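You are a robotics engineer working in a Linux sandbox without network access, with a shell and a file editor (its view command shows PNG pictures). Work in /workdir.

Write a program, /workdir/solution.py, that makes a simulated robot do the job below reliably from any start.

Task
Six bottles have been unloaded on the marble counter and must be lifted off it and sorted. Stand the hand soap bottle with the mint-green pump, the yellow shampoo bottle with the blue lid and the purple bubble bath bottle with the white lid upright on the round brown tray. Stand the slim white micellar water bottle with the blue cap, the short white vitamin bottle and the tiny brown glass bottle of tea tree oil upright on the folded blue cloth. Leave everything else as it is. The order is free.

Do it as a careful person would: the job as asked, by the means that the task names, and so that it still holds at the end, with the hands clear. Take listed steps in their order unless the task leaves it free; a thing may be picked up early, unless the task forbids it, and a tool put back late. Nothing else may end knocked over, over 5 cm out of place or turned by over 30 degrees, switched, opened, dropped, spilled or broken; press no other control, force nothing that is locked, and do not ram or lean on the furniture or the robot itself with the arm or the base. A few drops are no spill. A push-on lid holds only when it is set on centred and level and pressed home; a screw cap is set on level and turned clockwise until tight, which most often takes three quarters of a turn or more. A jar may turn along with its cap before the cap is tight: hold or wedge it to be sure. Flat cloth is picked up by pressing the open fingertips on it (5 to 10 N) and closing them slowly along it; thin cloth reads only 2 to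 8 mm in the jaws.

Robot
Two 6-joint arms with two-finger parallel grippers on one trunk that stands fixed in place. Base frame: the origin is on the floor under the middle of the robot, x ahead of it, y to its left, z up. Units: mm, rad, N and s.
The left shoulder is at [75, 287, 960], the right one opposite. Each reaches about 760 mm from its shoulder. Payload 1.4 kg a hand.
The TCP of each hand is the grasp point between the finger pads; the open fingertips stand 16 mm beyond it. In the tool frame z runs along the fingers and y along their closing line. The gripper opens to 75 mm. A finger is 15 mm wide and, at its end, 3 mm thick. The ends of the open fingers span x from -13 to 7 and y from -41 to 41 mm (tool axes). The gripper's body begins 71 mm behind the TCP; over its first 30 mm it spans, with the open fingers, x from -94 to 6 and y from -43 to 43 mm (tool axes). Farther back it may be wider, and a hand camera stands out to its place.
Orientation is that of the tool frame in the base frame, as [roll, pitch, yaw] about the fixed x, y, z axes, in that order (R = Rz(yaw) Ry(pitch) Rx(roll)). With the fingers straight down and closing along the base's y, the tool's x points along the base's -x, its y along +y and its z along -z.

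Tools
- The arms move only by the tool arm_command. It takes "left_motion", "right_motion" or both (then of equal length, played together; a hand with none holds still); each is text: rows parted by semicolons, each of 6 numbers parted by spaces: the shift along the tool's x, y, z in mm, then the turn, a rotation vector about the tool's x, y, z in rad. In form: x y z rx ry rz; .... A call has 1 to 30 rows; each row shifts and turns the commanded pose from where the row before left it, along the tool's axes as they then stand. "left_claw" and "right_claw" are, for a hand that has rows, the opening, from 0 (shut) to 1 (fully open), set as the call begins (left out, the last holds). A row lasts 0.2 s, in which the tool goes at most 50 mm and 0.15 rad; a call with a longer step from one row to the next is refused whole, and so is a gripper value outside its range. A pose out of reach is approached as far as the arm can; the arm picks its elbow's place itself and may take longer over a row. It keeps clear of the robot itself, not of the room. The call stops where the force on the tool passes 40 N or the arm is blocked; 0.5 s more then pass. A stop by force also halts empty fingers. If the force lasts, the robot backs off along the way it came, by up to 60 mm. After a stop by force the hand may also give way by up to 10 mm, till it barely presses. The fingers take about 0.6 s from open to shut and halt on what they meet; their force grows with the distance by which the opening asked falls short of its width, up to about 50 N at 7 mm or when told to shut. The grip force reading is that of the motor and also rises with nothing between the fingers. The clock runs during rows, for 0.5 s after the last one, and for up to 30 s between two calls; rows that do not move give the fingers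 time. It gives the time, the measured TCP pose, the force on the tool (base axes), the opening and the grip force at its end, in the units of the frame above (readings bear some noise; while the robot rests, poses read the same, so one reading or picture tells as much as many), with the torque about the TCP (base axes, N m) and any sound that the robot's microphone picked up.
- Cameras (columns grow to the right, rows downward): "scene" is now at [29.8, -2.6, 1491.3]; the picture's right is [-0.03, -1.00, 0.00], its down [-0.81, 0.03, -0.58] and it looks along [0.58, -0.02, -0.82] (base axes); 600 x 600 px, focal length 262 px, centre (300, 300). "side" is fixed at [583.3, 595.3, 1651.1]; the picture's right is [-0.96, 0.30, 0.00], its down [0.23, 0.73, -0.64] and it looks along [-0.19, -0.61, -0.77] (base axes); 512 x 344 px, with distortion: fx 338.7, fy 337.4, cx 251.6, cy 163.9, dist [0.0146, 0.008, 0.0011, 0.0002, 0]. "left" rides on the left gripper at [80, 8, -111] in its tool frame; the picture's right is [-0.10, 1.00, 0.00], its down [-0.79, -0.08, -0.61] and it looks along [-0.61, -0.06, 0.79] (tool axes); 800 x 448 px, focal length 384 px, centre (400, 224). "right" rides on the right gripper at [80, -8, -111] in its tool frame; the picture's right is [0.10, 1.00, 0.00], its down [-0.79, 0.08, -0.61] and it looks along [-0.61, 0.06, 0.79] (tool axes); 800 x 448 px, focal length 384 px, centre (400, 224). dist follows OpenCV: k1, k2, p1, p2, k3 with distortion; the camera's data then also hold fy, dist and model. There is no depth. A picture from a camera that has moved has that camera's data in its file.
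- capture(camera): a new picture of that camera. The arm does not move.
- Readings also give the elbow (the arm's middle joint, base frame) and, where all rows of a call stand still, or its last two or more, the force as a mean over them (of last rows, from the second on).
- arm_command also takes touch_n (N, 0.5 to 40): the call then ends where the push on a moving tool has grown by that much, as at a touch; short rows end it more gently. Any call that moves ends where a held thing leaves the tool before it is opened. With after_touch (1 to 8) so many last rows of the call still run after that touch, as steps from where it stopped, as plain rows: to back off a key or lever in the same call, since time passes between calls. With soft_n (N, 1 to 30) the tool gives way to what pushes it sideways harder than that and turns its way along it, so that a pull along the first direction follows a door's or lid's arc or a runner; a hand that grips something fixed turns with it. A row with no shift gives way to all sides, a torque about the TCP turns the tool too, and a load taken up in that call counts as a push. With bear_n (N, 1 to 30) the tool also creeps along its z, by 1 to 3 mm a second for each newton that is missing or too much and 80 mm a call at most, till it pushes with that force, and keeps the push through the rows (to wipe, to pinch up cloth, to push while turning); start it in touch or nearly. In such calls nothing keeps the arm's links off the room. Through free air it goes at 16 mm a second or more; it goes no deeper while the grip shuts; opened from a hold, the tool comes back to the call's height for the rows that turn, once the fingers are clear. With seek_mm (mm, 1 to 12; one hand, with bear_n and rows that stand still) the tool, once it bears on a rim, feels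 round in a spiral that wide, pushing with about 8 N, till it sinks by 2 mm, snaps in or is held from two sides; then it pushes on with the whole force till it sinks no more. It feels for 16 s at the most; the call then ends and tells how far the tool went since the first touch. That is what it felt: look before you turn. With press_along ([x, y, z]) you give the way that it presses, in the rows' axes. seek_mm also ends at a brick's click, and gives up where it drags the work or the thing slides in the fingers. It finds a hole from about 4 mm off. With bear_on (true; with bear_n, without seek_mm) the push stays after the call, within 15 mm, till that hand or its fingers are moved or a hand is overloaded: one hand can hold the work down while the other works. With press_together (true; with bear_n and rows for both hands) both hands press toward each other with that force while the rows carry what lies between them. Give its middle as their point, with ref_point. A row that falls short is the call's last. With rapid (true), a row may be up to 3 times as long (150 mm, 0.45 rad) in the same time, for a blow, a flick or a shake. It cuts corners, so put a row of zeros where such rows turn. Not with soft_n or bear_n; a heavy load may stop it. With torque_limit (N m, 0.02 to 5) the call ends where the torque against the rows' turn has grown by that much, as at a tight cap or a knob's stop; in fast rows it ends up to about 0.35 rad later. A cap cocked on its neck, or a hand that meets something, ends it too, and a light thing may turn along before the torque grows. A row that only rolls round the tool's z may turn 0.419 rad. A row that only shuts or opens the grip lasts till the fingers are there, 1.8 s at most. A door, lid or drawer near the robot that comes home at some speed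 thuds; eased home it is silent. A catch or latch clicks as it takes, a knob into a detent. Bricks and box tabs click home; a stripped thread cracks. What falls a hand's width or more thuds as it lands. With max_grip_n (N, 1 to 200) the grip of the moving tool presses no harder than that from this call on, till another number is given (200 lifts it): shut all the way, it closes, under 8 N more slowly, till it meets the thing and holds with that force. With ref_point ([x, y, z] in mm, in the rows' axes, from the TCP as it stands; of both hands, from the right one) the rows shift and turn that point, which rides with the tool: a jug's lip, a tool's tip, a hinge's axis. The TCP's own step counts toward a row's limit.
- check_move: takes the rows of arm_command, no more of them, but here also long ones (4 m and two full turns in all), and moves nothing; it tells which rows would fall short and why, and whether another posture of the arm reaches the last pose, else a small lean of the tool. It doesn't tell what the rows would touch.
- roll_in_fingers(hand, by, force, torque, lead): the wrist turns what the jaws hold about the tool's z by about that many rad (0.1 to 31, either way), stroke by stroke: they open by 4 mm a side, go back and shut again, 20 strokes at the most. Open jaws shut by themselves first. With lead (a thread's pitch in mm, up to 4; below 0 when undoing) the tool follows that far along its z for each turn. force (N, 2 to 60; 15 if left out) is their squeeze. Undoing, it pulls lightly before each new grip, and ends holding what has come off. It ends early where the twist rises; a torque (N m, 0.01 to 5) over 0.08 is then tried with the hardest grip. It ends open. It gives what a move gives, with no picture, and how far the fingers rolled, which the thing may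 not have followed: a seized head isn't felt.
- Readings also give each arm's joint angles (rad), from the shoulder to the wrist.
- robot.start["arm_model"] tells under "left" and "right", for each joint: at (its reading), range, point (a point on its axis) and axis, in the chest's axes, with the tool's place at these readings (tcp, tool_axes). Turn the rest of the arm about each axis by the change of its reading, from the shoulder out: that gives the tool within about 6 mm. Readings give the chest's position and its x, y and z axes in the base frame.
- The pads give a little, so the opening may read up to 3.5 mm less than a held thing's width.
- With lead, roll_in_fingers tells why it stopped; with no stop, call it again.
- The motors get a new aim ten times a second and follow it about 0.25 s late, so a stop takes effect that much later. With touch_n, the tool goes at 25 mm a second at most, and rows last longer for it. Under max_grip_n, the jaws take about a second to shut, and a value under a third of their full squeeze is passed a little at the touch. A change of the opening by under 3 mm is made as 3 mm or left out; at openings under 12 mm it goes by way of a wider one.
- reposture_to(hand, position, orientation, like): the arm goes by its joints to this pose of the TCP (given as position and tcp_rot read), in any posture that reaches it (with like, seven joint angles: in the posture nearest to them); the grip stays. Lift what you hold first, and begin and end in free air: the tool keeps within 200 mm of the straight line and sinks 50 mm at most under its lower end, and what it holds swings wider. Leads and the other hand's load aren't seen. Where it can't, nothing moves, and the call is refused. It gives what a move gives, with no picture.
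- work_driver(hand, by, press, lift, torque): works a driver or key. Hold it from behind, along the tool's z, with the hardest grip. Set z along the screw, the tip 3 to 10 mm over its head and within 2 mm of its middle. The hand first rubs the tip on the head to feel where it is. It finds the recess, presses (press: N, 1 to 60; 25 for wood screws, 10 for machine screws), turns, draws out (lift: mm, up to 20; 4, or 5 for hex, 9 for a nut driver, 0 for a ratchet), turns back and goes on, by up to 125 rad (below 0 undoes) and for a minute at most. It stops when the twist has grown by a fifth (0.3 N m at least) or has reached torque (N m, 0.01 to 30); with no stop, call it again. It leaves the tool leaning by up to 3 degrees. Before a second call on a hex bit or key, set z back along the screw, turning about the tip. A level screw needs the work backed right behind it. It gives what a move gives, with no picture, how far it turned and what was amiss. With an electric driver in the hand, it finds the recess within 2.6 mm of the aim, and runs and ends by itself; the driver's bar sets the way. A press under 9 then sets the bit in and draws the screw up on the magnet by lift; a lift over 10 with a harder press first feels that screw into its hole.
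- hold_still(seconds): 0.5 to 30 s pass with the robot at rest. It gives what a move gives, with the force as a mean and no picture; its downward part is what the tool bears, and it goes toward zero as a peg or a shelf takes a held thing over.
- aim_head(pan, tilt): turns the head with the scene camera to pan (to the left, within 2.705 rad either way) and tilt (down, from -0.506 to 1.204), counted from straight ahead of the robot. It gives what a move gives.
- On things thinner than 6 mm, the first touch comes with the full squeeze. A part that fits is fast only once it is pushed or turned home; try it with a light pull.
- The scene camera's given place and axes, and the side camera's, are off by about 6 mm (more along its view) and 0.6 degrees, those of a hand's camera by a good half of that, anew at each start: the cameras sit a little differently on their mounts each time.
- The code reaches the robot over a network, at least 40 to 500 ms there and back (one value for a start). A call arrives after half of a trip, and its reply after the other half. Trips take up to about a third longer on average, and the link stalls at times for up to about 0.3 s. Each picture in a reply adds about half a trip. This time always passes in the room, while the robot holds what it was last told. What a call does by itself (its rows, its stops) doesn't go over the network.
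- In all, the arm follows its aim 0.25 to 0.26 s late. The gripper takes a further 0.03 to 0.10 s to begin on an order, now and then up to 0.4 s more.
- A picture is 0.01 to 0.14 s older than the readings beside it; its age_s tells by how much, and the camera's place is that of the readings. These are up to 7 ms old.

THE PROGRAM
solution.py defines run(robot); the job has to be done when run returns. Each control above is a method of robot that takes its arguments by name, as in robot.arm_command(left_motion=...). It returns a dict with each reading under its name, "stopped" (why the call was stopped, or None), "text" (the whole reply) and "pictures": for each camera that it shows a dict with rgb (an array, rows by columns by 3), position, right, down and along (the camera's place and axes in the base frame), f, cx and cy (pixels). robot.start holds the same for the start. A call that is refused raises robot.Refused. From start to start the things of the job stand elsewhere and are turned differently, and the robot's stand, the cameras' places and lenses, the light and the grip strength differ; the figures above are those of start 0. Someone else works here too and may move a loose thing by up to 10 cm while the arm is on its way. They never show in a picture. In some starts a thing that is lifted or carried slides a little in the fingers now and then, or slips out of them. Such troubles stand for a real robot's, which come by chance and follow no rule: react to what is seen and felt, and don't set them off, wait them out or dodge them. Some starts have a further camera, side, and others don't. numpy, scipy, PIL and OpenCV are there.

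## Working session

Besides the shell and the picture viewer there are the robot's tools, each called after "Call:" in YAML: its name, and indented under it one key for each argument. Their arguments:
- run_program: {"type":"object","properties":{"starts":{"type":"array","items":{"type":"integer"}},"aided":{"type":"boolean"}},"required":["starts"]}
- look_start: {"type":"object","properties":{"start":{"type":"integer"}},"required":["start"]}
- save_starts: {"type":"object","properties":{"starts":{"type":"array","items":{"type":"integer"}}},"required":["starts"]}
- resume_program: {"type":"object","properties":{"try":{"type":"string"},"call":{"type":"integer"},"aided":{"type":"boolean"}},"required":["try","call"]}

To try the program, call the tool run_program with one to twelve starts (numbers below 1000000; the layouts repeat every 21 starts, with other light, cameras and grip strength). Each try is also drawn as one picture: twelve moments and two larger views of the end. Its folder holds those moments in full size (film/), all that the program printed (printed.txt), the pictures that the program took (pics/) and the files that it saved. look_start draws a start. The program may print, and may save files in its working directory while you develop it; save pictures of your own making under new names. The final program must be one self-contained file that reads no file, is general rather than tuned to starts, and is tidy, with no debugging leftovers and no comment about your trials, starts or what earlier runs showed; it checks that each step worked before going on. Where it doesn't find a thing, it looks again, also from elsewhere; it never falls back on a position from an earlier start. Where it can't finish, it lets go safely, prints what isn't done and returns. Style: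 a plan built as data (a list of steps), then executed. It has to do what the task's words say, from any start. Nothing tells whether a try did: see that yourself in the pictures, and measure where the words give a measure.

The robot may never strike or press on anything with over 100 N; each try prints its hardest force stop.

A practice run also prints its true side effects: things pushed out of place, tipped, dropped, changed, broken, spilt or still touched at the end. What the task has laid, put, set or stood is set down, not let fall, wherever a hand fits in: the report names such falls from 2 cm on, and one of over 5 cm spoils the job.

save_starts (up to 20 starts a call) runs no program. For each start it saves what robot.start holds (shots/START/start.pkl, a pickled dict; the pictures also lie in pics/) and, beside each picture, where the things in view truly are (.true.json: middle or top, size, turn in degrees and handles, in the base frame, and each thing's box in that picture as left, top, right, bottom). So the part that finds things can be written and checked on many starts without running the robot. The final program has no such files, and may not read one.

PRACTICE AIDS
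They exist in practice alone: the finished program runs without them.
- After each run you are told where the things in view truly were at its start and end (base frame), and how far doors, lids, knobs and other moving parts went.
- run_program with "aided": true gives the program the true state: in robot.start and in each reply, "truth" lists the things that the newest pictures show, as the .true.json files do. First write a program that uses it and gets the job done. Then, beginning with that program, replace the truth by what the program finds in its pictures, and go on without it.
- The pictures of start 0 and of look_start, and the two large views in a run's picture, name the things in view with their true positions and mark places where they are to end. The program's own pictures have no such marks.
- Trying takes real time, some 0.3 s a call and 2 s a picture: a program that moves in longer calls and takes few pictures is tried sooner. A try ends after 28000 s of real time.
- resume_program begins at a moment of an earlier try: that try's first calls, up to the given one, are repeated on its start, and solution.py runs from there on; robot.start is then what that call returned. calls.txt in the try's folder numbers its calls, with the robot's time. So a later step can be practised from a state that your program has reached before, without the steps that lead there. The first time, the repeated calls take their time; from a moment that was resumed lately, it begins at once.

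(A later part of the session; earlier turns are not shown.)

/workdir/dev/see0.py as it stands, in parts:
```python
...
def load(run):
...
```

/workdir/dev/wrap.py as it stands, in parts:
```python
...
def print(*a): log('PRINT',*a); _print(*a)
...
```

```bash
cd /workdir; cat src/40_plan.py; cat dev/wrap.py
```

```text
# --------------------------------------------------------------------------
# Free space and the planning of transfers
# --------------------------------------------------------------------------

CLEAR, TIGHT = 22.0, 2.0    # wanted and least gap to anything
STANDOFF = 72.0             # of the hand from a bottle before it closes in
BENCH_X, BENCH_Z, WALL_Y = 165.0, 900.0, -560.0
PARK = {'left': stance_at('left', 0.65, 290, 1072, np.radians(22)),
        'right': stance_at('right', -0.1, 240, 1072, np.radians(22))}


def hand_balls(opening):
    """The hand and wrist as balls [x, y, z, radius] in the tool frame."""
    finger = [(2, 13, 2), (-7, 13, 2), (1, 0, 3), (-14, 0, 3), (0, -15, 5), (-22, -15, 5), (-2, -32, 7),
              (-32, -32, 7), (-4, -55, 11), (-30, -55, 11), (-58, -58, 10), (-86, -64, 9)]
    balls = [(x, s * (opening / 2 + r), z, r) for s in (-1, 1) for x, z, r in finger]
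    balls += [(x, y, -84, 14) for x in (-8, -32, -56, -80) for y in (-36, -12, 12, 36)]
    balls += [(-44, 0, z, 34) for z in (-115, -140, -165, -190, -215, -240)]
    balls += [(x, 0, -124, 10) for x in (0, 16, 32, 48, 64)]
    balls += [(89, y, -122, 19) for y in (-9, 9)]
    return np.array(balls, float)


def bottle_posts(bottle, foot):
    """A standing bottle as upright cylinders [x, y, top, radius]."""
    posts = [(*foot[:2], foot[2] + bottle.height, bottle.spout)] if bottle.spout else []
    for low, high in reversed(list(zip(bottle.profile, bottle.profile[1:]))):
        if not posts or max(low[1], high[1]) > posts[-1][3]:
            posts.append((*foot[:2], foot[2] + high[0], max(low[1], high[1])))
    return posts


def gap_to_posts(points, radii, posts):
    """For each row of balls, the least gap to any post."""
    beside = np.linalg.norm(points[..., None, :2] - posts[:, :2], axis=-1) - posts[:, 3]
    above = points[..., None, 2] - posts[:, 2]
    gap = np.where((beside > 0) & (above > 0), np.hypot(beside, above), np.maximum(beside, above))
    return (gap.min(-1, initial=1e3) - radii).min(-1)


def dense(path):
    return np.concatenate([path[:1]] + [leg(a, b, 15.0) for a, b in zip(path, path[1:])])


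def lengths_along(path):
    return np.concatenate([[0], np.cumsum(stance_gap(path[:-1], path[1:]))])


def split(path, length):
    """A path cut in two at this length along it; a short rest stays with the first part."""
    lengths = lengths_along(path)
    if lengths[-1] < 1.3 * length:
        return path, []
    cut = np.array([np.interp(length, lengths, column) for column in np.transpose(path)])
    count = np.searchsorted(lengths, length)
    return [*path[:count], cut], [cut, *path[count:]]


class Room:
    """What a hand must keep clear of, given the feet of the bottles and goals."""

    def __init__(self, feet, without=None):
        self.tall = np.reshape([post for name, foot in feet.items() if name in BOTTLES and name != without
                                for post in bottle_posts(BOTTLES[name], foot)], (-1, 4))
        self.low = np.reshape([(*foot[:2], COUNTER_Z + GOALS[name].height, GOALS[name].radius)
                               for name, foot in feet.items() if name in GOALS], (-1, 4))

    def gaps(self, side, stances, opening, bottle):
        """For each stance, the least gap of the hand and of the bottle that it may carry."""
        balls = hand_balls(opening)
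        points = stances[:, None, :3] + np.einsum('nij,mj->nmi', tool_axes(side, stances), balls[:, :3])
        radii = balls[:, 3]
        bench = np.maximum(points[..., 0] - BENCH_X, points[..., 2] - BENCH_Z)
        below = (np.minimum(points[..., 2] - COUNTER_Z, bench) - radii).min(-1)
        wall = np.maximum((points[..., 1] - WALL_Y - radii).min(-1), 6)
        gaps = [gap_to_posts(points, radii, self.tall), 2 * gap_to_posts(points, radii, self.low), 2 * below, wall]
        if bottle is not None:
            beside = np.linalg.norm(stances[:, None, :2] - self.tall[:, :2], axis=-1) - self.tall[:, 3] - bottle.radius
            above = stances[:, None, 2] - bottle.grip_z - self.tall[:, 2] - 12
            gaps.append(np.maximum(beside, above).min(-1, initial=1e3))
        return np.min(gaps, axis=0)

    def gap(self, side, path, opening=MAX_OPENING, bottle=None):
        """The least gap along a path; negative where it hits something or leaves the arm's reach."""
        stances = dense(path)
        if reserve_at(side, stances).min() < 0.4:
            return -np.inf
        return self.gaps(side, stances, opening, bottle).min()

    def margin(self, side, path, opening=MAX_OPENING, bottle=None):
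        """Like gap, but a path is excused for being tight where its ends are."""
        stances = dense(path)
        lengths, reserves = lengths_along(stances), reserve_at(side, stances)
        if (reserves < min(1, reserves[0], reserves[-1]) - 0.3).any():
            return -np.inf
        gaps = self.gaps(side, stances, opening, bottle)
        due = np.minimum(gaps[0] + 0.15 * lengths, max(gaps[-1], TIGHT) + 0.15 * (lengths[-1] - lengths)) - 2
        return np.where(gaps < due, gaps, CLEAR).min(initial=CLEAR)

    def route(self, side, start, end, opening=MAX_OPENING, bottle=None):
        """The shortest clear way among a set of detours: (margin, path)."""
        def cost(path):
            climb = max(s[2] for s in path) - max(start[2], end[2])
            return lengths_along(path)[-1] + (20 * climb if bottle else 0)

        if bottle is None:
            paths = high_detours(side, start, end)
        else:
            front = min(start[0], end[0], *self.tall[:, 0]) - 5     # a load stays above the counter
            paths = [path for path in level_detours(side, start, end) if min(s[0] for s in path) > front]
        best, best_merit = (-np.inf, [start, end]), -np.inf
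        for path in sorted(paths, key=cost):
            if CLEAR - cost(path) / 150 <= best_merit:
                break
            margin = self.margin(side, path, opening, bottle)
            merit = margin - cost(path) / 150 - (100 if margin < TIGHT else 0)
            if merit > best_merit:
                best, best_merit = (margin, path), merit
        return best


def level_detours(side, start, end):
    """Paths for a loaded hand: straight, round by way of another distance, or the same higher up."""
    (heading_a, far_a), (heading_b, far_b) = polar(side, start), polar(side, end)
    yield [start, end]
    for rise, far in itertools.product((0, 70, 125, 190), np.arange(320, max(far_a, far_b) + 1, 30)):
        a = stance_at(side, heading_a, far, start[2] + rise, start[4], start[3])
        b = stance_at(side, heading_b, far, end[2] + rise, end[4], end[3])
        ends = [[s + [0, 0, rise, 0, 0]] if rise else [] for s in (start, end)]
        middles = [[a, b], [a], [b]]
        middles += [[stance_at(side, h, far, a[2], a[4])] for h in (heading_b - 0.25, heading_b + 0.25)]
        for middle in middles:
            yield [start, *ends[0], *middle, *ends[1], end]


def high_detours(side, start, end):
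    """Paths for an empty hand, which may draw back and rise at either end."""
    def ways_out(stance):
        yield []
        for back, top in itertools.product((0, 50, 110, 190), (0, 970, 1030, 1085)):
            if top > stance[2] + 10 or back and not top:
                yield [shifted(side, stance, -back, max(0, top - stance[2]))]
        for back in (0, 50, 110):
            above = stance_at(side, polar(side, stance)[0], min(polar(side, stance)[1] - back, 420), 1075, stance[4])
            yield [shifted(side, stance, -back), above]

    for first, last in itertools.product(ways_out(start), ways_out(end)):
        yield [start, *first, *last[::-1], end]


def overlook(side, point, aside=0.0):
    """A stance above all bottles from which the hand's camera sees this point."""
    heading, distance = polar(side, point)
    return stance_at(side, heading + aside, np.clip(distance - 190, 240, 370), 1072, np.radians(22), -aside / 2)


def holding(bottle, foot, swing, pitch):
    return np.array([*foot[:2], foot[2] + bottle.grip_z, swing, pitch])


def carrying(bottle, stance):
    return np.array([*stance[:2], COUNTER_Z + GOALS[bottle.goal].carry_z + bottle.grip_z, *stance[3:]])


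def facing(bottle, grasp):
    return shifted(bottle.side, grasp, -STANDOFF, 22)


def leaving(bottle, place):
    return shifted(bottle.side, place, -bottle.radius - 40, 14)


def release_opening(bottle):
    return min(MAX_OPENING, bottle.grip_width + 20)


def grasp_gap(room, bottle, grasp):
    return room.gap(bottle.side, [facing(bottle, grasp), grasp, carrying(bottle, grasp)])


def place_gap(room, bottle, place):
    return room.gap(bottle.side, [carrying(bottle, place), place, leaving(bottle, place)], release_opening(bottle))


def best_stance(gap_of, room, bottle, foot, pitch):
    """The stance at a bottle that heads most nearly straight out and leaves a clear gap: (gap, stance)."""
    best, best_merit = (-np.inf, holding(bottle, foot, 0.0, pitch)), -np.inf
    for swing in np.radians([0, 10, -10, 20, -20, 30, -30, 42, -42]):
        if CLEAR - 14 * abs(swing) <= best_merit:
            break
        stance = holding(bottle, foot, swing, pitch)
        gap = min(gap_of(room, bottle, stance), CLEAR)
        if gap - 14 * abs(swing) > best_merit:
            best, best_merit = (gap, stance), gap - 14 * abs(swing)
    return best


def standing_places(bottle, feet):
    """Sets of free places on a bottle's goal, as offsets from its middle: back, front, then any."""
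    goal = GOALS[bottle.goal]
    heading = polar(bottle.side, feet[goal.name])[0]

    def is_free(offset):
        return all(np.linalg.norm((feet[goal.name] + offset - feet[name])[:2]) > bottle.radius + other.radius + 8
                   for name, other in BOTTLES.items() if name in feet and other is not bottle)

    for angles, share in (([60, -60], 1), ([180], 1), (range(0, 360, 30), 1.12), (range(0, 360, 60), 0.5)):
        offsets = [share * goal.spread * level(heading + angle) + goal.floor * UP for angle in np.radians(angles)]
        yield list(filter(is_free, offsets))


def on_goal(bottle, feet):
    return np.linalg.norm((feet[bottle.name] - feet[bottle.goal])[:2]) < GOALS[bottle.goal].spread + 18


@dataclass
class Transfer:
    """How one bottle gets from where it stands to its place."""
    bottle: Bottle
    grasp: np.ndarray
    offset: np.ndarray      # of its place from the goal's middle
    cost: float             # what its gaps lack, and how awkward it is

    @property
    def name(self):
        return self.bottle.name

    def after(self, feet):
        return {**feet, self.name: feet[self.bottle.goal] + self.offset}


def plan_transfer(bottle, feet, offset):
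    """The transfer to this place that has the widest gaps; None if there is no clear one."""
    side, room, spot, best = bottle.side, Room(feet, bottle.name), feet[bottle.goal] + offset, None
    pitches = [pitch for pitch in np.radians(np.arange(bottle.min_pitch, 83, 2)) if all(
        reserve_at(side, shifted(side, carrying(bottle, holding(bottle, foot, 0, pitch)), 8, 6)) > 1
        for foot in (spot, feet[bottle.name]))]
    for extra, pitch in enumerate(pitches[:13:4]):
        if best and best.cost <= 2 * extra:
            break
        gap_a, grasp = best_stance(grasp_gap, room, bottle, feet[bottle.name], pitch)
        gap_b, place = best_stance(place_gap, room, bottle, spot, pitch)
        cost = CLEAR + 2 * extra + 8 * (abs(grasp[3]) + abs(place[3]))
        if min(gap_a, gap_b) < TIGHT or best and cost - min(gap_a, gap_b) >= best.cost:
            continue
        gap_c, path = room.route(side, carrying(bottle, grasp), carrying(bottle, place), bottle.grip_width, bottle)
        cost += 25 * (max(s[2] for s in path) > path[0][2] + 1) + len(path) / 4 - min(gap_a, gap_b, gap_c)
        if gap_c >= TIGHT and (best is None or cost < best.cost):
            best = Transfer(bottle, grasp, offset, cost)
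    return best


def transfer_options(bottle, feet):
    """The best transfers to the first set of places that has any."""
    room = Room(feet, bottle.name)
    if any(best_stance(grasp_gap, room, bottle, feet[bottle.name], pitch)[0] >= TIGHT
           for pitch in np.radians(np.arange(bottle.min_pitch, 83, 4))):
        for rank, offsets in enumerate(filter(None, standing_places(bottle, feet))):
            if found := list(filter(None, (plan_transfer(bottle, feet, offset) for offset in offsets))):
                for transfer in found:
                    transfer.cost += 15 * rank + 40 * on_goal(bottle, feet)
                return sorted(found, key=lambda transfer: transfer.cost)[:2]
    return []


def fill_goal(bottles, feet, bound=np.inf):
    """The cheapest transfers for the bottles of one goal, by branch and bound: (cost, transfers).

    A bottle that is on the goal already is moved only to make room for another.
    """
    best = 1000 * sum(not on_goal(bottle, feet) for bottle in bottles), []
    options = [transfer for bottle in bottles if best[0] for transfer in transfer_options(bottle, feet)]
    for transfer in sorted(options, key=lambda option: option.cost):
        left = min(bound, best[0]) - transfer.cost
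        if left > 2:
            cost, rest = fill_goal([b for b in bottles if b is not transfer.bottle], transfer.after(feet), left)
            if cost < left:
                best = transfer.cost + cost, [transfer, *rest]
    return best


def plan_transfers(bottles, feet):
    """Transfers for as many of these bottles as can be moved, one goal after the other."""
    plans = []
    for goals in itertools.permutations(GOALS):
        total, transfers, later = 0, [], feet
        for goal in goals:
            cost, part = fill_goal([bottle for bottle in bottles if bottle.goal == goal], later)
            total, transfers = total + cost, transfers + part
            for transfer in part:
                later = transfer.after(later)
        plans.append((total, transfers))
    return min(plans, key=lambda plan: plan[0])[1]




# ---- dev wrapper
import pickle,time,traceback
_out=open('out.txt','w'); _print=print
def log(*a): _out.write(' '.join(str(x) for x in a)+'\n'); _out.flush()
def print(*a): log('PRINT',*a); _print(*a)
np.set_printoptions(precision=1,suppress=True,linewidth=200)
TN={'soap':'hand soap bottle','shampoo':'junior shampoo bottle','bubble':'bubble bath bottle','micellar':'micellar water bottle','vitamin':'pill bottle','oil':'oil dropper bottle','tray':'round tray','cloth':'folded cleaning cloth'}
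class Spy:
    def __init__(s,robot): s.r=robot; s.Refused=robot.Refused; s.log=[]; s.T={}; s.tag=''; s.job=None; s.fresh=set(); s.upd(robot.start); s.start=s.strip(robot.start); s.last=s.start; s.head=dict(s.start,pictures={c:{a:b for a,b in p.items() if a!='rgb'} for c,p in s.start['pictures'].items()},truth=robot.start.get('truth'))
    def strip(s,r): return {k:v for k,v in r.items() if k!='truth'}
    def upd(s,r):
        s.fresh=set()
        for t in r.get('truth',[]):
            n=next((k for k,v in TN.items() if v==t['name']),t['name'])
            if 'centre' not in t:
                if n!='tray': continue
                t=dict(t,centre=[*t['top'][:2],812.],foot_top_z=[800.,824.])
            o=s.T.get(n); held=s.job and (s.job.between_fingers and s.job.between_fingers.name==n or s.tag.endswith('(%s)'%n) and s.tag.startswith(('withdraw','set down')))
            if o and n not in('lid','pump collar','soap pump') and 'flip' not in n and not held and np.linalg.norm(np.array(o['centre'])-t['centre'])>6: log('   MOVED',len(s.log),n,o['centre'],t['centre'],t.get('tilt'),'at',s.tag,s.last['left_position'],s.last['right_position'])
            s.T[n]=t; s.fresh.add(n)
    def arm_command(s,**k):
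        r=s.r.arm_command(**k); s.last=s.strip(r); s.log.append(dict(s.last,args=k,tag=s.tag))
        extra=[l for l in r['text'].split('\n') if not l.startswith(('left','right','chest','time','head'))]
        if extra: log('   TEXT',len(s.log),extra)
        return s.last
    def hold_still(s,**k):
        s.last=s.strip(s.r.hold_still(**k)); log('   PRINT hold still',len(s.log)); return s.last
    def capture(s,camera):
        r=s.r.capture(camera=camera); q=dict(r); q['tag']=s.tag; q['cam']=camera
        q['pictures']={c:{a:b for a,b in p.items() if a!='rgb'} for c,p in r['pictures'].items()}; s.log.append(q); s.upd(r); return s.strip(r)
S=None
_observe=World.observe
def observe(W,camera,picture,read,mount,opening=None,load=None,wanted=None):
    before=pickle.dumps((dict(W.__dict__,seen={}),load and (load.bottle.name,load.gripped,load.slide))); t0=time.process_time()
    r=_observe(W,camera,picture,read,mount,opening,load,wanted); dt=time.process_time()-t0
    S.log[-1]['obs']=dict(before=before,read=read,mount=mount,opening=opening)
    def one(n):
        if n not in W.poses: return n[:3]+'?'
        e='%.0f'%np.linalg.norm(W.foot(n)[:2]-S.T[n]['centre'][:2]) if n in S.T else ''
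        return n[:3]+('!' if n in W.missed else '=' if n in W.seen else '~')+e
    x=''; b=S.job.between_fingers or S.job.transfer and S.job.transfer.bottle
    if b and b.name in W.seen: x+=' m%.2f/%.2f'%(W.seen[b.name].edge,W.seen[b.name].colour)
    if load:
        n=load.bottle.name; p=composed(S.job.arm.pose(),load.pose); x+=' tip %.0f slide %.1f open %.1f foot %.0f'%(np.degrees(load.tip),load.slide,opening,p[0][2]-800)
        if n in S.T: x+=' true %.0f tilt %s dxy %s'%(S.T[n]['foot_top_z'][0]-800,S.T[n]['tilt'],p[0][:2]-S.T[n]['centre'][:2])
    log('%3d %-22s %.1fs'%(len(S.log),S.tag,dt),' '.join(one(n) for n in SHAPES)+x); return r
World.observe=observe
_scene=World.observe_scene
def scene(W,picture,parts,names):
    before=pickle.dumps((dict(W.__dict__,seen={}),None)); t0=time.process_time(); r=_scene(W,picture,parts,names); dt=time.process_time()-t0
    S.log[-1]['scene']=dict(before=before,parts=parts,names=list(names))
    log('%3d %-22s %.1fs'%(len(S.log),'HEAD '+S.tag,dt),*[n[:3]+('=' if n in W.seen else '~')+('%.0f'%np.linalg.norm(W.foot(n)[:2]-S.T[n]['centre'][:2]) if n in S.T and n in W.poses else '')+(' %.2f/%.2f/%.2f'%(W.seen[n].edge,W.seen[n].colour,W.seen[n].share) if n in W.seen else '') for n in names]); return r
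World.observe_scene=scene
_execute=Job.execute
def execute(job,plan):
    S.job=job
    def tagged(step):
        def f(j,x): S.tag=str(step); return step.action(j,x)
        f.__name__=step.action.__name__; return Step(f,step.subject)
    return _execute(job,[tagged(s) for s in plan])
Job.execute=execute
_touch=Arm.touch_down
def touch(a,floor):
    c=floor+a.load.grip_z; n=len(S.log); r=_touch(a,floor); log('    down in',len(S.log)-n,'at %.1f'%(a.stance()[2]-c),'force',a.reading[a.side+'_contact_force']); return r
Arm.touch_down=touch
_run=run
def run(robot):
    global S; S=Spy(robot)
    try: _run(S)
    except Exception: log(traceback.format_exc()); raise
    finally:
        pickle.dump((S.head,S.log),open('log.pkl','wb'))
        log('END',len(S.log),'calls, time',S.last['time'],' '.join('%s %.0f/%s'%(n[:3],np.linalg.norm(np.subtract(S.T[n]['centre'],S.T[b.goal]['centre'])[:2]),S.T[n]['tilt']) for n,b in BOTTLES.items() if n in S.T))
```

```bash
cd /workdir; ls runs/014_start49; cat runs/014_start49/printed.txt | head -40; wc runs/014_start49/out.txt
```

```text
calls.txt
film
film.png
log.pkl
out.txt
pics
printed.txt
solution.py
set down (bubble) failed: what the bottle met is not at the height of the tray
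size up (bubble) failed: the bubble is not where it was
carry (oil) failed: there is no clear way to its place
approach (oil) failed: the bottle has moved
set down (oil) failed: what the bottle met is not at the height of the cloth
approach (vitamin) failed: the bottle has moved
Not done: the bubble bottle does not stand on the tray.
  332  5031 30832 runs/014_start49/out.txt
```

```bash
cd /workdir; grep -n "bubble\|fault\|down in\|MOVED\|TEXT" runs/014_start49/out.txt | cut -c1-220 | head -70
```

```text
8: 16 size up (bubble)       1.1s sha=1 bub=1 soa=6 mic=3 oil=3 vit=2 tra=2 clo=4
9: 18 approach (bubble)      0.8s sha=1 bub=1 soa=5 mic=3 oil=3 vit~2 tra=3 clo=4 m0.92/0.90
10: 20 approach (bubble)      1.0s sha=1 bub=1 soa=6 mic=3 oil=4 vit~2 tra=3 clo~4 m0.97/0.83
11: 22 approach (bubble)      0.8s sha=1 bub=2 soa=8 mic=3 oil=4 vit~2 tra~3 clo~3 m0.97/0.82
12: 25 grip (bubble)          0.6s sha=1 bub=3 soa=9 mic=3 oil=4 vit~2 tra~3 clo~3 m0.94/0.80
13: 29 grip (bubble)          0.4s sha~1 bub? soa=10 mic~3 oil~4 vit~2 tra=2 clo~3 tip 0 slide 0.0 open 41.4 foot -0 true 0 tilt 1 dxy [ 0.8 -4. ]
14: 32 lift (bubble)          0.4s sha~1 bub? soa=10 mic~3 oil~4 vit~2 tra=2 clo~3 tip 0 slide 0.0 open 41.4 foot 35 true 35 tilt 1 dxy [-1.2 -2. ]
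15:PRINT fault shift tray [ -3.2 -43.7   0. ]
16: 34 carry (bubble)         0.4s sha~1 bub? soa~10 mic~3 oil~4 vit~2 tra~45 clo=3 tip 0 slide 0.0 open 41.4 foot 40 true 40 tilt 1 dxy [ 0.7 -3.1]
17: 35 HEAD carry (bubble)    0.3s tra=1 0.99/0.95/0.80
18: 38 carry (bubble)         0.3s sha~1 bub? soa~10 mic~3 oil~4 vit~2 tra~1 clo=4 tip 0 slide 0.0 open 41.4 foot 43 true 42 tilt 1 dxy [ 1.2 -2. ]
19: 39 HEAD carry (bubble)    0.3s tra=1 0.99/0.92/0.70
20: 43 carry (bubble)         0.2s sha~1 bub? soa~10 mic~3 oil~4 vit~2 tra~1 clo~4 tip 0 slide 0.0 open 41.4 foot 45 true 42 tilt 1 dxy [ 1.5 -1.7]
21: 44 HEAD carry (bubble)    0.3s tra=1 0.99/0.74/0.45
22:PRINT fault floor
23:    down in 15 at 15.4 force [-0.6, -1.5, 8.9]
24:PRINT set down (bubble) failed: what the bottle met is not at the height of the tray
25:    down in 9 at 0.3 force [-0.1, -0.1, 2.8]
26:   TEXT 73 ['heard: thud']
27: 74 set down (bubble)      0.9s sha=1 bub~420 soa=12 mic=3 oil=4 vit~2 tra!1 clo~4
29: 78 size up (bubble)       2.2s sha=1 bub!420 soa=8 mic=3 oil=3 vit=1 tra=1 clo=4
30:PRINT size up (bubble) failed: the bubble is not where it was
55:133 HEAD search scene (('shampoo', 'bubble', 'soap', 'micellar', 'oil', 'vitamin', 'tray', 'cloth')) 1.4s bub~420
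73:    down in 7 at 2.7 force [7.1, 2.4, 1.0]
88:    down in 9 at -1.3 force [-4.3, 0.3, 1.8]
97:PRINT fault shift cloth [ 27.4 -55.2   0. ]
99:    down in 9 at 0.5 force [-1.1, 0.3, 5.0]
100:   MOVED 263 oil [429.0, 2.0, 877.0] [436.0, -5.0, 840.0] 0 at carry (oil) [391.7, 30.2, 840.2] [301.0, -324.0, 1075.9]
126:319 HEAD search scene (('shampoo', 'bubble', 'soap', 'micellar', 'oil', 'vitamin', 'tray', 'cloth')) 1.0s bub~420
128:PRINT fault shift oil [-21.6 -41.4   0. ]
155:380 HEAD search scene (('shampoo', 'bubble', 'soap', 'micellar', 'oil', 'vitamin', 'tray', 'cloth')) 1.3s bub~420
167:PRINT fault floor
168:    down in 8 at 18.6 force [-1.4, -0.4, 6.6]
170:    down in 9 at 0.2 force [0.1, 0.9, 3.2]
171:   MOVED 432 cloth [631.0, 79.0, 810.0] [655.0, 73.0, 810.0] 0 at set down (oil) [398.9, 24.6, 842.0] [299.7, -324.6, 1075.2]
197:488 HEAD search scene (('shampoo', 'bubble', 'soap', 'micellar', 'oil', 'vitamin', 'tray', 'cloth')) 1.2s bub~420
211:    down in 7 at 1.4 force [0.4, -0.4, 3.1]
214:PRINT fault shift vitamin [65.1 27.4  0. ]
241:597 HEAD search scene (('shampoo', 'bubble', 'soap', 'micellar', 'oil', 'vitamin', 'tray', 'cloth')) 1.0s bub~420
258:    down in 7 at 0.5 force [0.2, -0.3, 1.0]
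273:    down in 7 at 0.2 force [-2.9, 1.4, 2.7]
301:754 HEAD search scene (('shampoo', 'bubble', 'soap', 'micellar', 'oil', 'vitamin', 'tray', 'cloth')) 1.0s bub~420
328:815 HEAD search scene (('shampoo', 'bubble', 'soap', 'micellar', 'oil', 'vitamin', 'tray', 'cloth')) 1.1s bub~420
331:PRINT Not done: the bubble bottle does not stand on the tray.
```

```bash
cd /workdir; cat dev/calls.py; export OMP_NUM_THREADS=1 OPENBLAS_NUM_THREADS=1; python dev/calls.py 014_start49 26 75 | cut -c1-200; ls runs/014_start49/pics | head -30
```

```text
exec(open('/workdir/dev/obs.py').read())
head,log=pickle.load(open('/workdir/runs/%s/log.pkl'%sys.argv[1],'rb')); np.set_printoptions(precision=2)
for i in range(int(sys.argv[2]),int(sys.argv[3])+1):
    e=log[i-1]
    if 'cam' in e:
        p=e['pictures'][e['cam']]; r=e['obs']['read']; print(i,'PIC',e['cam'],r[0].round(1),'age',p.get('age_s'),'along',np.array(p['along']),e.get('time')); continue
    s=[x for x in ARM_BASE if x+'_motion' in e['args']][0]; rows=np.array([r.split() for r in e['args'][s+'_motion'].split(';')],float)
    P=np.array(e[s+'_position']); R=Rotation.from_euler('xyz',e[s+'_tcp_rot']).as_matrix()
    print(i,e['tag'][:9],'t%.1f'%e['time'],len(rows),rows.sum(0)[:3].round(1),P,'res %.1f'%posture(s,P,R)[0],np.array(e[s+'_joint angles']),'F',np.array(e[s+'_contact_force']),e[s+'_opening'],[l for l in e['text'].split('\n') if not l.startswith(('left','right','chest','time','head'))] or '')
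26 grip (bub t47.5 4 [-17.6  -0.8  42.5] [ 406.2 -232.5  974.8] res 4.7 [ 0.2  -0.33  0.    2.39  0.11  1.58 -0.01] F [-3.5  0.5 -0.8] 75.0 
27 grip (bub t48.3 1 [-4.2  0.1  0.6] [ 410.7 -231.   978.8] res 4.8 [ 0.2  -0.32  0.    2.37  0.11  1.58 -0.01] F [-3.4 -0.9 -1.1] 75.0 
28 grip (bub t50.0 3 [0. 0. 0.] [ 411.3 -231.   979.3] res 4.8 [ 0.2  -0.31  0.    2.37  0.1   1.58 -0.01] F [-0.6  0.1 -0.4] 41.4 
29 PIC right [ 411.1 -230.5  979.4] age 0.024 along [0.96 0.26 0.06] None
30 lift (bub t52.0 4 [-22.3   0.7  -0.1] [ 412.7 -230.8  980.4] res 4.8 [ 0.2  -0.31  0.    2.37  0.1   1.59 -0.01] F [-3.1 -0.4 -3. ] 41.4 
31 lift (bub t54.1 7 [-32.4  -0.2 -23.1] [ 411.9 -230.3 1015.3] res 5.7 [ 0.2  -0.33  0.    2.23  0.27  1.59 -0.01] F [ 0.6 -1.1 -6.4] 41.4 
32 PIC right [ 411.5 -230.1 1015.3] age 0.033 along [0.97 0.25 0.06] None
33 carry (bu t56.8 7 [-42.3   2.9  68.6] [ 487.4 -212.9 1020.3] res 7.3 [ 0.21 -0.03  0.    1.98  0.22  1.58 -0.02] F [-7.5 -1.7 -6.4] 41.4 
34 PIC right [ 487.3 -212.6 1020.2] age 0.037 along [0.96 0.26 0.06] None
000_left.json
000_left.png
000_right.json
000_right.png
000_scene.json
000_scene.png
000_side.json
000_side.png
002_left.json
002_left.png
005_left.json
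005_left.png
007_left.json
007_left.png
011_right.json
011_right.png
014_right.json
014_right.png
016_right.json
016_right.png
017_scene.json
017_scene.png
020_right.json
020_right.png
022_right.json
022_right.png
025_right.json
025_right.png
027_right.json
027_right.pngTraceback (most recent call last):
  File "/workdir/dev/calls.py", line 6, in <module>
    p=e['pictures'][e['cam']]; r=e['obs']['read']; print(i,'PIC',e['cam'],r[0].round(1),'age',p.get('age_s'),'along',np.array(p['along']),e.get('time')); continue
                                 ~^^^^^^^
KeyError: 'obs'
```

```bash
cd /workdir; sed -i "s/    if 'cam' in e:/    if 'cam' in e and 'obs' not in e: print(i,'PIC',e['cam']); continue\n    if 'cam' in e:/" dev/calls.py; export OMP_NUM_THREADS=1 OPENBLAS_NUM_THREADS=1; python dev/calls.py 014_start49 43 75 | cut -c1-200; ls runs/014_start49/pics | sed -n 30,70p | grep png
```

```text
43 PIC right [ 646.9 -129.1 1023.6] age 0.054 along [0.94 0.34 0.08] None
44 PIC scene
45 set down  t67.7 1 [8.5 0.2 5.2] [ 646.  -129.  1012.6] res 4.0 [ 0.29  0.67  0.    1.07  0.42  1.58 -0.02] F [-6.1 -2.1 -3.9] 41.4 
46 set down  t68.6 1 [8.5 0.2 5.2] [ 646.2 -129.1 1002.5] res 4.4 [ 0.29  0.67  0.    1.11  0.39  1.58 -0.02] F [2.7 0.6 0. ] 41.4 
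47 set down  t69.4 1 [8.5 0.2 5.2] [ 646.1 -129.   991.7] res 5.0 [ 0.29  0.67  0.    1.15  0.35  1.58 -0.02] F [5.9 2.2 1.1] 41.4 
48 set down  t70.3 1 [8.6 0.2 5.2] [ 648.4 -128.5  985.6] res 5.4 [ 0.29  0.67  0.    1.18  0.3   1.58 -0.02] F [5.4 1.2 1. ] 41.4 
49 set down  t71.3 1 [8.6 0.2 5.2] [ 653.1 -126.8  985.8] res 5.9 [ 0.29  0.67  0.    1.21  0.23  1.58 -0.02] F [0.4 0.2 2.1] 41.4 
50 set down  t72.2 1 [8.6 0.2 5.2] [ 656.5 -126.4  985.4] res 6.3 [ 0.29  0.67  0.    1.24  0.19  1.58 -0.02] F [10.4  2.7  3.5] 41.4 
51 set down  t73.0 1 [8.6 0.2 5.2] [ 659.7 -125.4  984.6] res 6.7 [ 0.29  0.67  0.    1.26  0.14  1.58 -0.02] F [4.6 1.5 3.7] 41.4 
52 set down  t73.9 1 [8.3 0.2 5. ] [ 662.8 -125.1  984.5] res 7.0 [ 0.29  0.67  0.    1.28  0.09  1.58 -0.02] F [7.8 2.4 6.2] 41.4 
53 set down  t74.7 1 [8.2 0.2 5. ] [ 665.2 -123.9  983.7] res 7.3 [ 0.29  0.67  0.    1.3   0.05  1.59 -0.02] F [3.3 1.  6.2] 41.4 
54 set down  t75.7 1 [7.8 0.2 4.7] [ 667.9 -122.8  983.1] res 7.7 [ 0.29  0.67  0.    1.32  0.    1.58 -0.02] F [3.1 0.6 7.8] 41.4 
55 set down  t76.6 1 [7.5 0.2 4.5] [ 669.8 -122.1  982.7] res 7.9 [ 0.29  0.67  0.    1.33 -0.03  1.59 -0.02] F [0.6 0.1 8.8] 41.4 
56 set down  t77.4 1 [7.3 0.2 4.4] [ 671.5 -121.8  982.5] res 8.2 [ 0.29  0.67  0.    1.35 -0.07  1.58 -0.02] F [-2.  -1.1  8.1] 41.4 
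57 set down  t78.3 1 [7.1 0.2 4.3] [ 674.2 -120.9  982.2] res 8.4 [ 0.29  0.68  0.    1.36 -0.1   1.59 -0.02] F [-4.9 -1.1  8.4] 41.4 
58 set down  t79.1 1 [7.  0.2 4.2] [ 677.2 -120.3  982. ] res 8.6 [ 0.29  0.68  0.    1.37 -0.14  1.59 -0.02] F [-1.9 -1.4 10.7] 41.2 
59 set down  t80.0 1 [6.8 0.2 4.1] [ 679.9 -119.2  981.7] res 8.8 [ 0.29  0.69  0.    1.38 -0.18  1.59 -0.02] F [-0.6 -1.5  8.9] 41.2 
60 set down  t85.9 26 [ -40.9  -45.5 -289.2] [ 414.9 -227.2 1025.8] res 5.8 [ 0.21 -0.34  0.    2.22  0.26  1.59 -0.01] F [ 5.4  0.8 -0.5] 41.2 
61 set down  t86.8 1 [8.6 0.2 5.1] [ 412.3 -228.3 1014.9] res 5.6 [ 0.21 -0.34  0.    2.25  0.24  1.59 -0.01] F [ 1.9  1.2 -0.4] 41.2 
62 set down  t87.6 1 [8.7 0.2 5.1] [ 411.7 -228.4 1006.4] res 5.3 [ 0.21 -0.34  0.    2.29  0.2   1.59 -0.01] F [ 0.8  0.1 -1.1] 41.2 
63 set down  t88.5 1 [8.7 0.2 5.1] [ 411.7 -228.9  998.2] res 5.1 [ 0.21 -0.34  0.    2.33  0.16  1.59 -0.01] F [-0.9  0.6  0.2] 41.2 
64 set down  t89.3 1 [7.7 0.2 4.5] [ 411.5 -228.8  989.5] res 4.9 [ 0.21 -0.33  0.    2.35  0.12  1.59 -0.01] F [-1.  -0.4  2. ] 41.2 
65 set down  t90.1 1 [3.9 0.1 2.3] [ 411.5 -228.9  984.9] res 4.8 [ 0.21 -0.33  0.    2.37  0.1   1.59 -0.01] F [-0.4 -0.2 -0.2] 41.2 
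66 set down  t91.0 1 [2.6 0.1 1.5] [ 412.4 -228.8  982.7] res 4.8 [ 0.21 -0.32  0.    2.38  0.09  1.59 -0.01] F [-1.1  0.2 -0.3] 41.2 
67 set down  t91.8 1 [2.6 0.1 1.5] [ 412.9 -228.7  980.9] res 4.7 [ 0.21 -0.32  0.    2.39  0.07  1.59 -0.01] F [-1.1  0.5  0.2] 41.2 
68 set down  t92.7 1 [2.6 0.1 1.5] [ 414.2 -228.4  980.7] res 4.7 [ 0.21 -0.32  0.    2.4   0.05  1.59 -0.01] F [-0.7  0.9  2.2] 41.2 
69 set down  t93.7 1 [2.6 0.1 1.5] [ 415.6 -227.5  980.9] res 4.6 [ 0.21 -0.32  0.    2.4   0.04  1.59 -0.01] F [-0.1 -0.1  2.8] 41.2 
70 set down  t95.1 4 [ 8.4  0.7 -1.7] [ 415.7 -227.   980.9] res 4.6 [ 0.21 -0.32  0.    2.4   0.03  1.59 -0.01] F [1.3 0.6 3. ] 41.2 
71 set down  t96.3 2 [0. 0. 0.] [ 415.9 -227.1  980.7] res 4.6 [ 0.21 -0.32  0.    2.4   0.02  1.59 -0.01] F [0.1 0.  2.8] 48.2 
72 set down  t97.4 2 [0. 0. 0.] [ 415.8 -227.   980.7] res 4.6 [ 0.21 -0.32  0.    2.41  0.02  1.59 -0.01] F [ 1.4 -0.2  1. ] 58.2 
73 set down  t99.6 8 [ 25.6   0.7 -70.1] [ 345.8 -240.8  996.8] res 3.9 [ 0.22 -0.68  0.    2.52  0.26  1.6  -0.01] F [ 2.1 -0.3  1. ] 58.2 ['heard: thud']
74 PIC right [ 345.6 -240.3  996.5] age 0.038 along [0.96 0.26 0.12] None
75 search fr t103.2 9 [ -94.9 -145.7  -24.5] [ 395.7 -385.9 1076.3] res 2.4 [-0.25  0.12  0.    1.32  1.28  1.57 -0.03] F [-4.1  2.  -4.3] 75.0 
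027_right.png
031_right.png
035_right.png
039_right.png
041_right.png
042_scene.png
045_right.png
046_scene.png
050_right.png
051_scene.png
086_right.png
089_right.png
092_right.png
094_right.png
097_right.png
099_right.png
102_right.png
106_left.png
108_left.png
111_left.png
113_left.png
```

```bash
cd /workdir; export OMP_NUM_THREADS=1; python - <<'E'
import pickle,numpy as np
from scipy.spatial.transform import Rotation as R
head,log=pickle.load(open('runs/014_start49/log.pkl','rb'))
for i in list(range(42,74)):
    e=log[i-1]
    if 'cam' in e: continue
    A=R.from_euler('xyz',e['right_tcp_rot']).as_matrix()
    print(i,'pitch %.1f'%np.degrees(np.arccos(-A[2,2])),e['right_position'],e['right_ft_torque'])
E
ls runs/014_start49/film
```

```text
42 pitch 56.8 [647.0, -129.2, 1024.2] [0.01, -0.01, -0.01]
45 pitch 55.9 [646.0, -129.0, 1012.6] [0.0, -0.01, -0.01]
46 pitch 55.7 [646.2, -129.1, 1002.5] [-0.01, 0.11, -0.03]
47 pitch 55.7 [646.1, -129.0, 991.7] [-0.01, 0.11, -0.03]
48 pitch 56.4 [648.4, -128.5, 985.6] [-0.03, 0.14, -0.05]
49 pitch 58.6 [653.1, -126.8, 985.8] [-0.06, 0.38, 0.04]
50 pitch 60.1 [656.5, -126.4, 985.4] [-0.06, 0.37, 0.02]
51 pitch 61.6 [659.7, -125.4, 984.6] [-0.04, 0.35, 0.03]
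52 pitch 63.1 [662.8, -125.1, 984.5] [-0.06, 0.5, 0.03]
53 pitch 64.4 [665.2, -123.9, 983.7] [-0.07, 0.44, 0.06]
54 pitch 65.9 [667.9, -122.8, 983.1] [-0.1, 0.56, 0.07]
55 pitch 66.8 [669.8, -122.1, 982.7] [-0.13, 0.51, 0.05]
56 pitch 68.0 [671.5, -121.8, 982.5] [-0.13, 0.34, 0.02]
57 pitch 69.1 [674.2, -120.9, 982.2] [-0.18, 0.43, -0.02]
58 pitch 70.5 [677.2, -120.3, 982.0] [-0.19, 0.46, 0.05]
59 pitch 71.8 [679.9, -119.2, 981.7] [-0.19, 0.44, -0.05]
60 pitch 57.3 [414.9, -227.2, 1025.8] [0.03, -0.15, 0.08]
61 pitch 56.7 [412.3, -228.3, 1014.9] [-0.05, 0.03, 0.01]
62 pitch 56.9 [411.7, -228.4, 1006.4] [-0.01, -0.01, 0.01]
63 pitch 57.2 [411.7, -228.9, 998.2] [-0.04, 0.04, -0.04]
64 pitch 57.2 [411.5, -228.8, 989.5] [-0.04, 0.07, -0.01]
65 pitch 57.2 [411.5, -228.9, 984.9] [-0.03, -0.01, -0.01]
66 pitch 57.2 [412.4, -228.8, 982.7] [-0.03, -0.01, -0.03]
67 pitch 57.6 [412.9, -228.7, 980.9] [0.02, 0.0, -0.02]
68 pitch 58.1 [414.2, -228.4, 980.7] [-0.04, 0.19, -0.03]
69 pitch 58.8 [415.6, -227.5, 980.9] [-0.03, 0.21, -0.02]
70 pitch 59.0 [415.7, -227.0, 980.9] [-0.01, 0.21, -0.03]
71 pitch 59.0 [415.9, -227.1, 980.7] [-0.04, 0.15, -0.01]
72 pitch 59.0 [415.8, -227.0, 980.7] [0.0, 0.08, 0.01]
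73 pitch 59.5 [345.8, -240.8, 996.8] [-0.03, -0.07, 0.06]
00_0s.png
01_72s.png
02_126s.png
03_248s.png
04_354s.png
05_493s.png
06_649s.png
07_794s.png
08_999s.png
09_1120s.png
10_1206s.png
11_1345s.png
```

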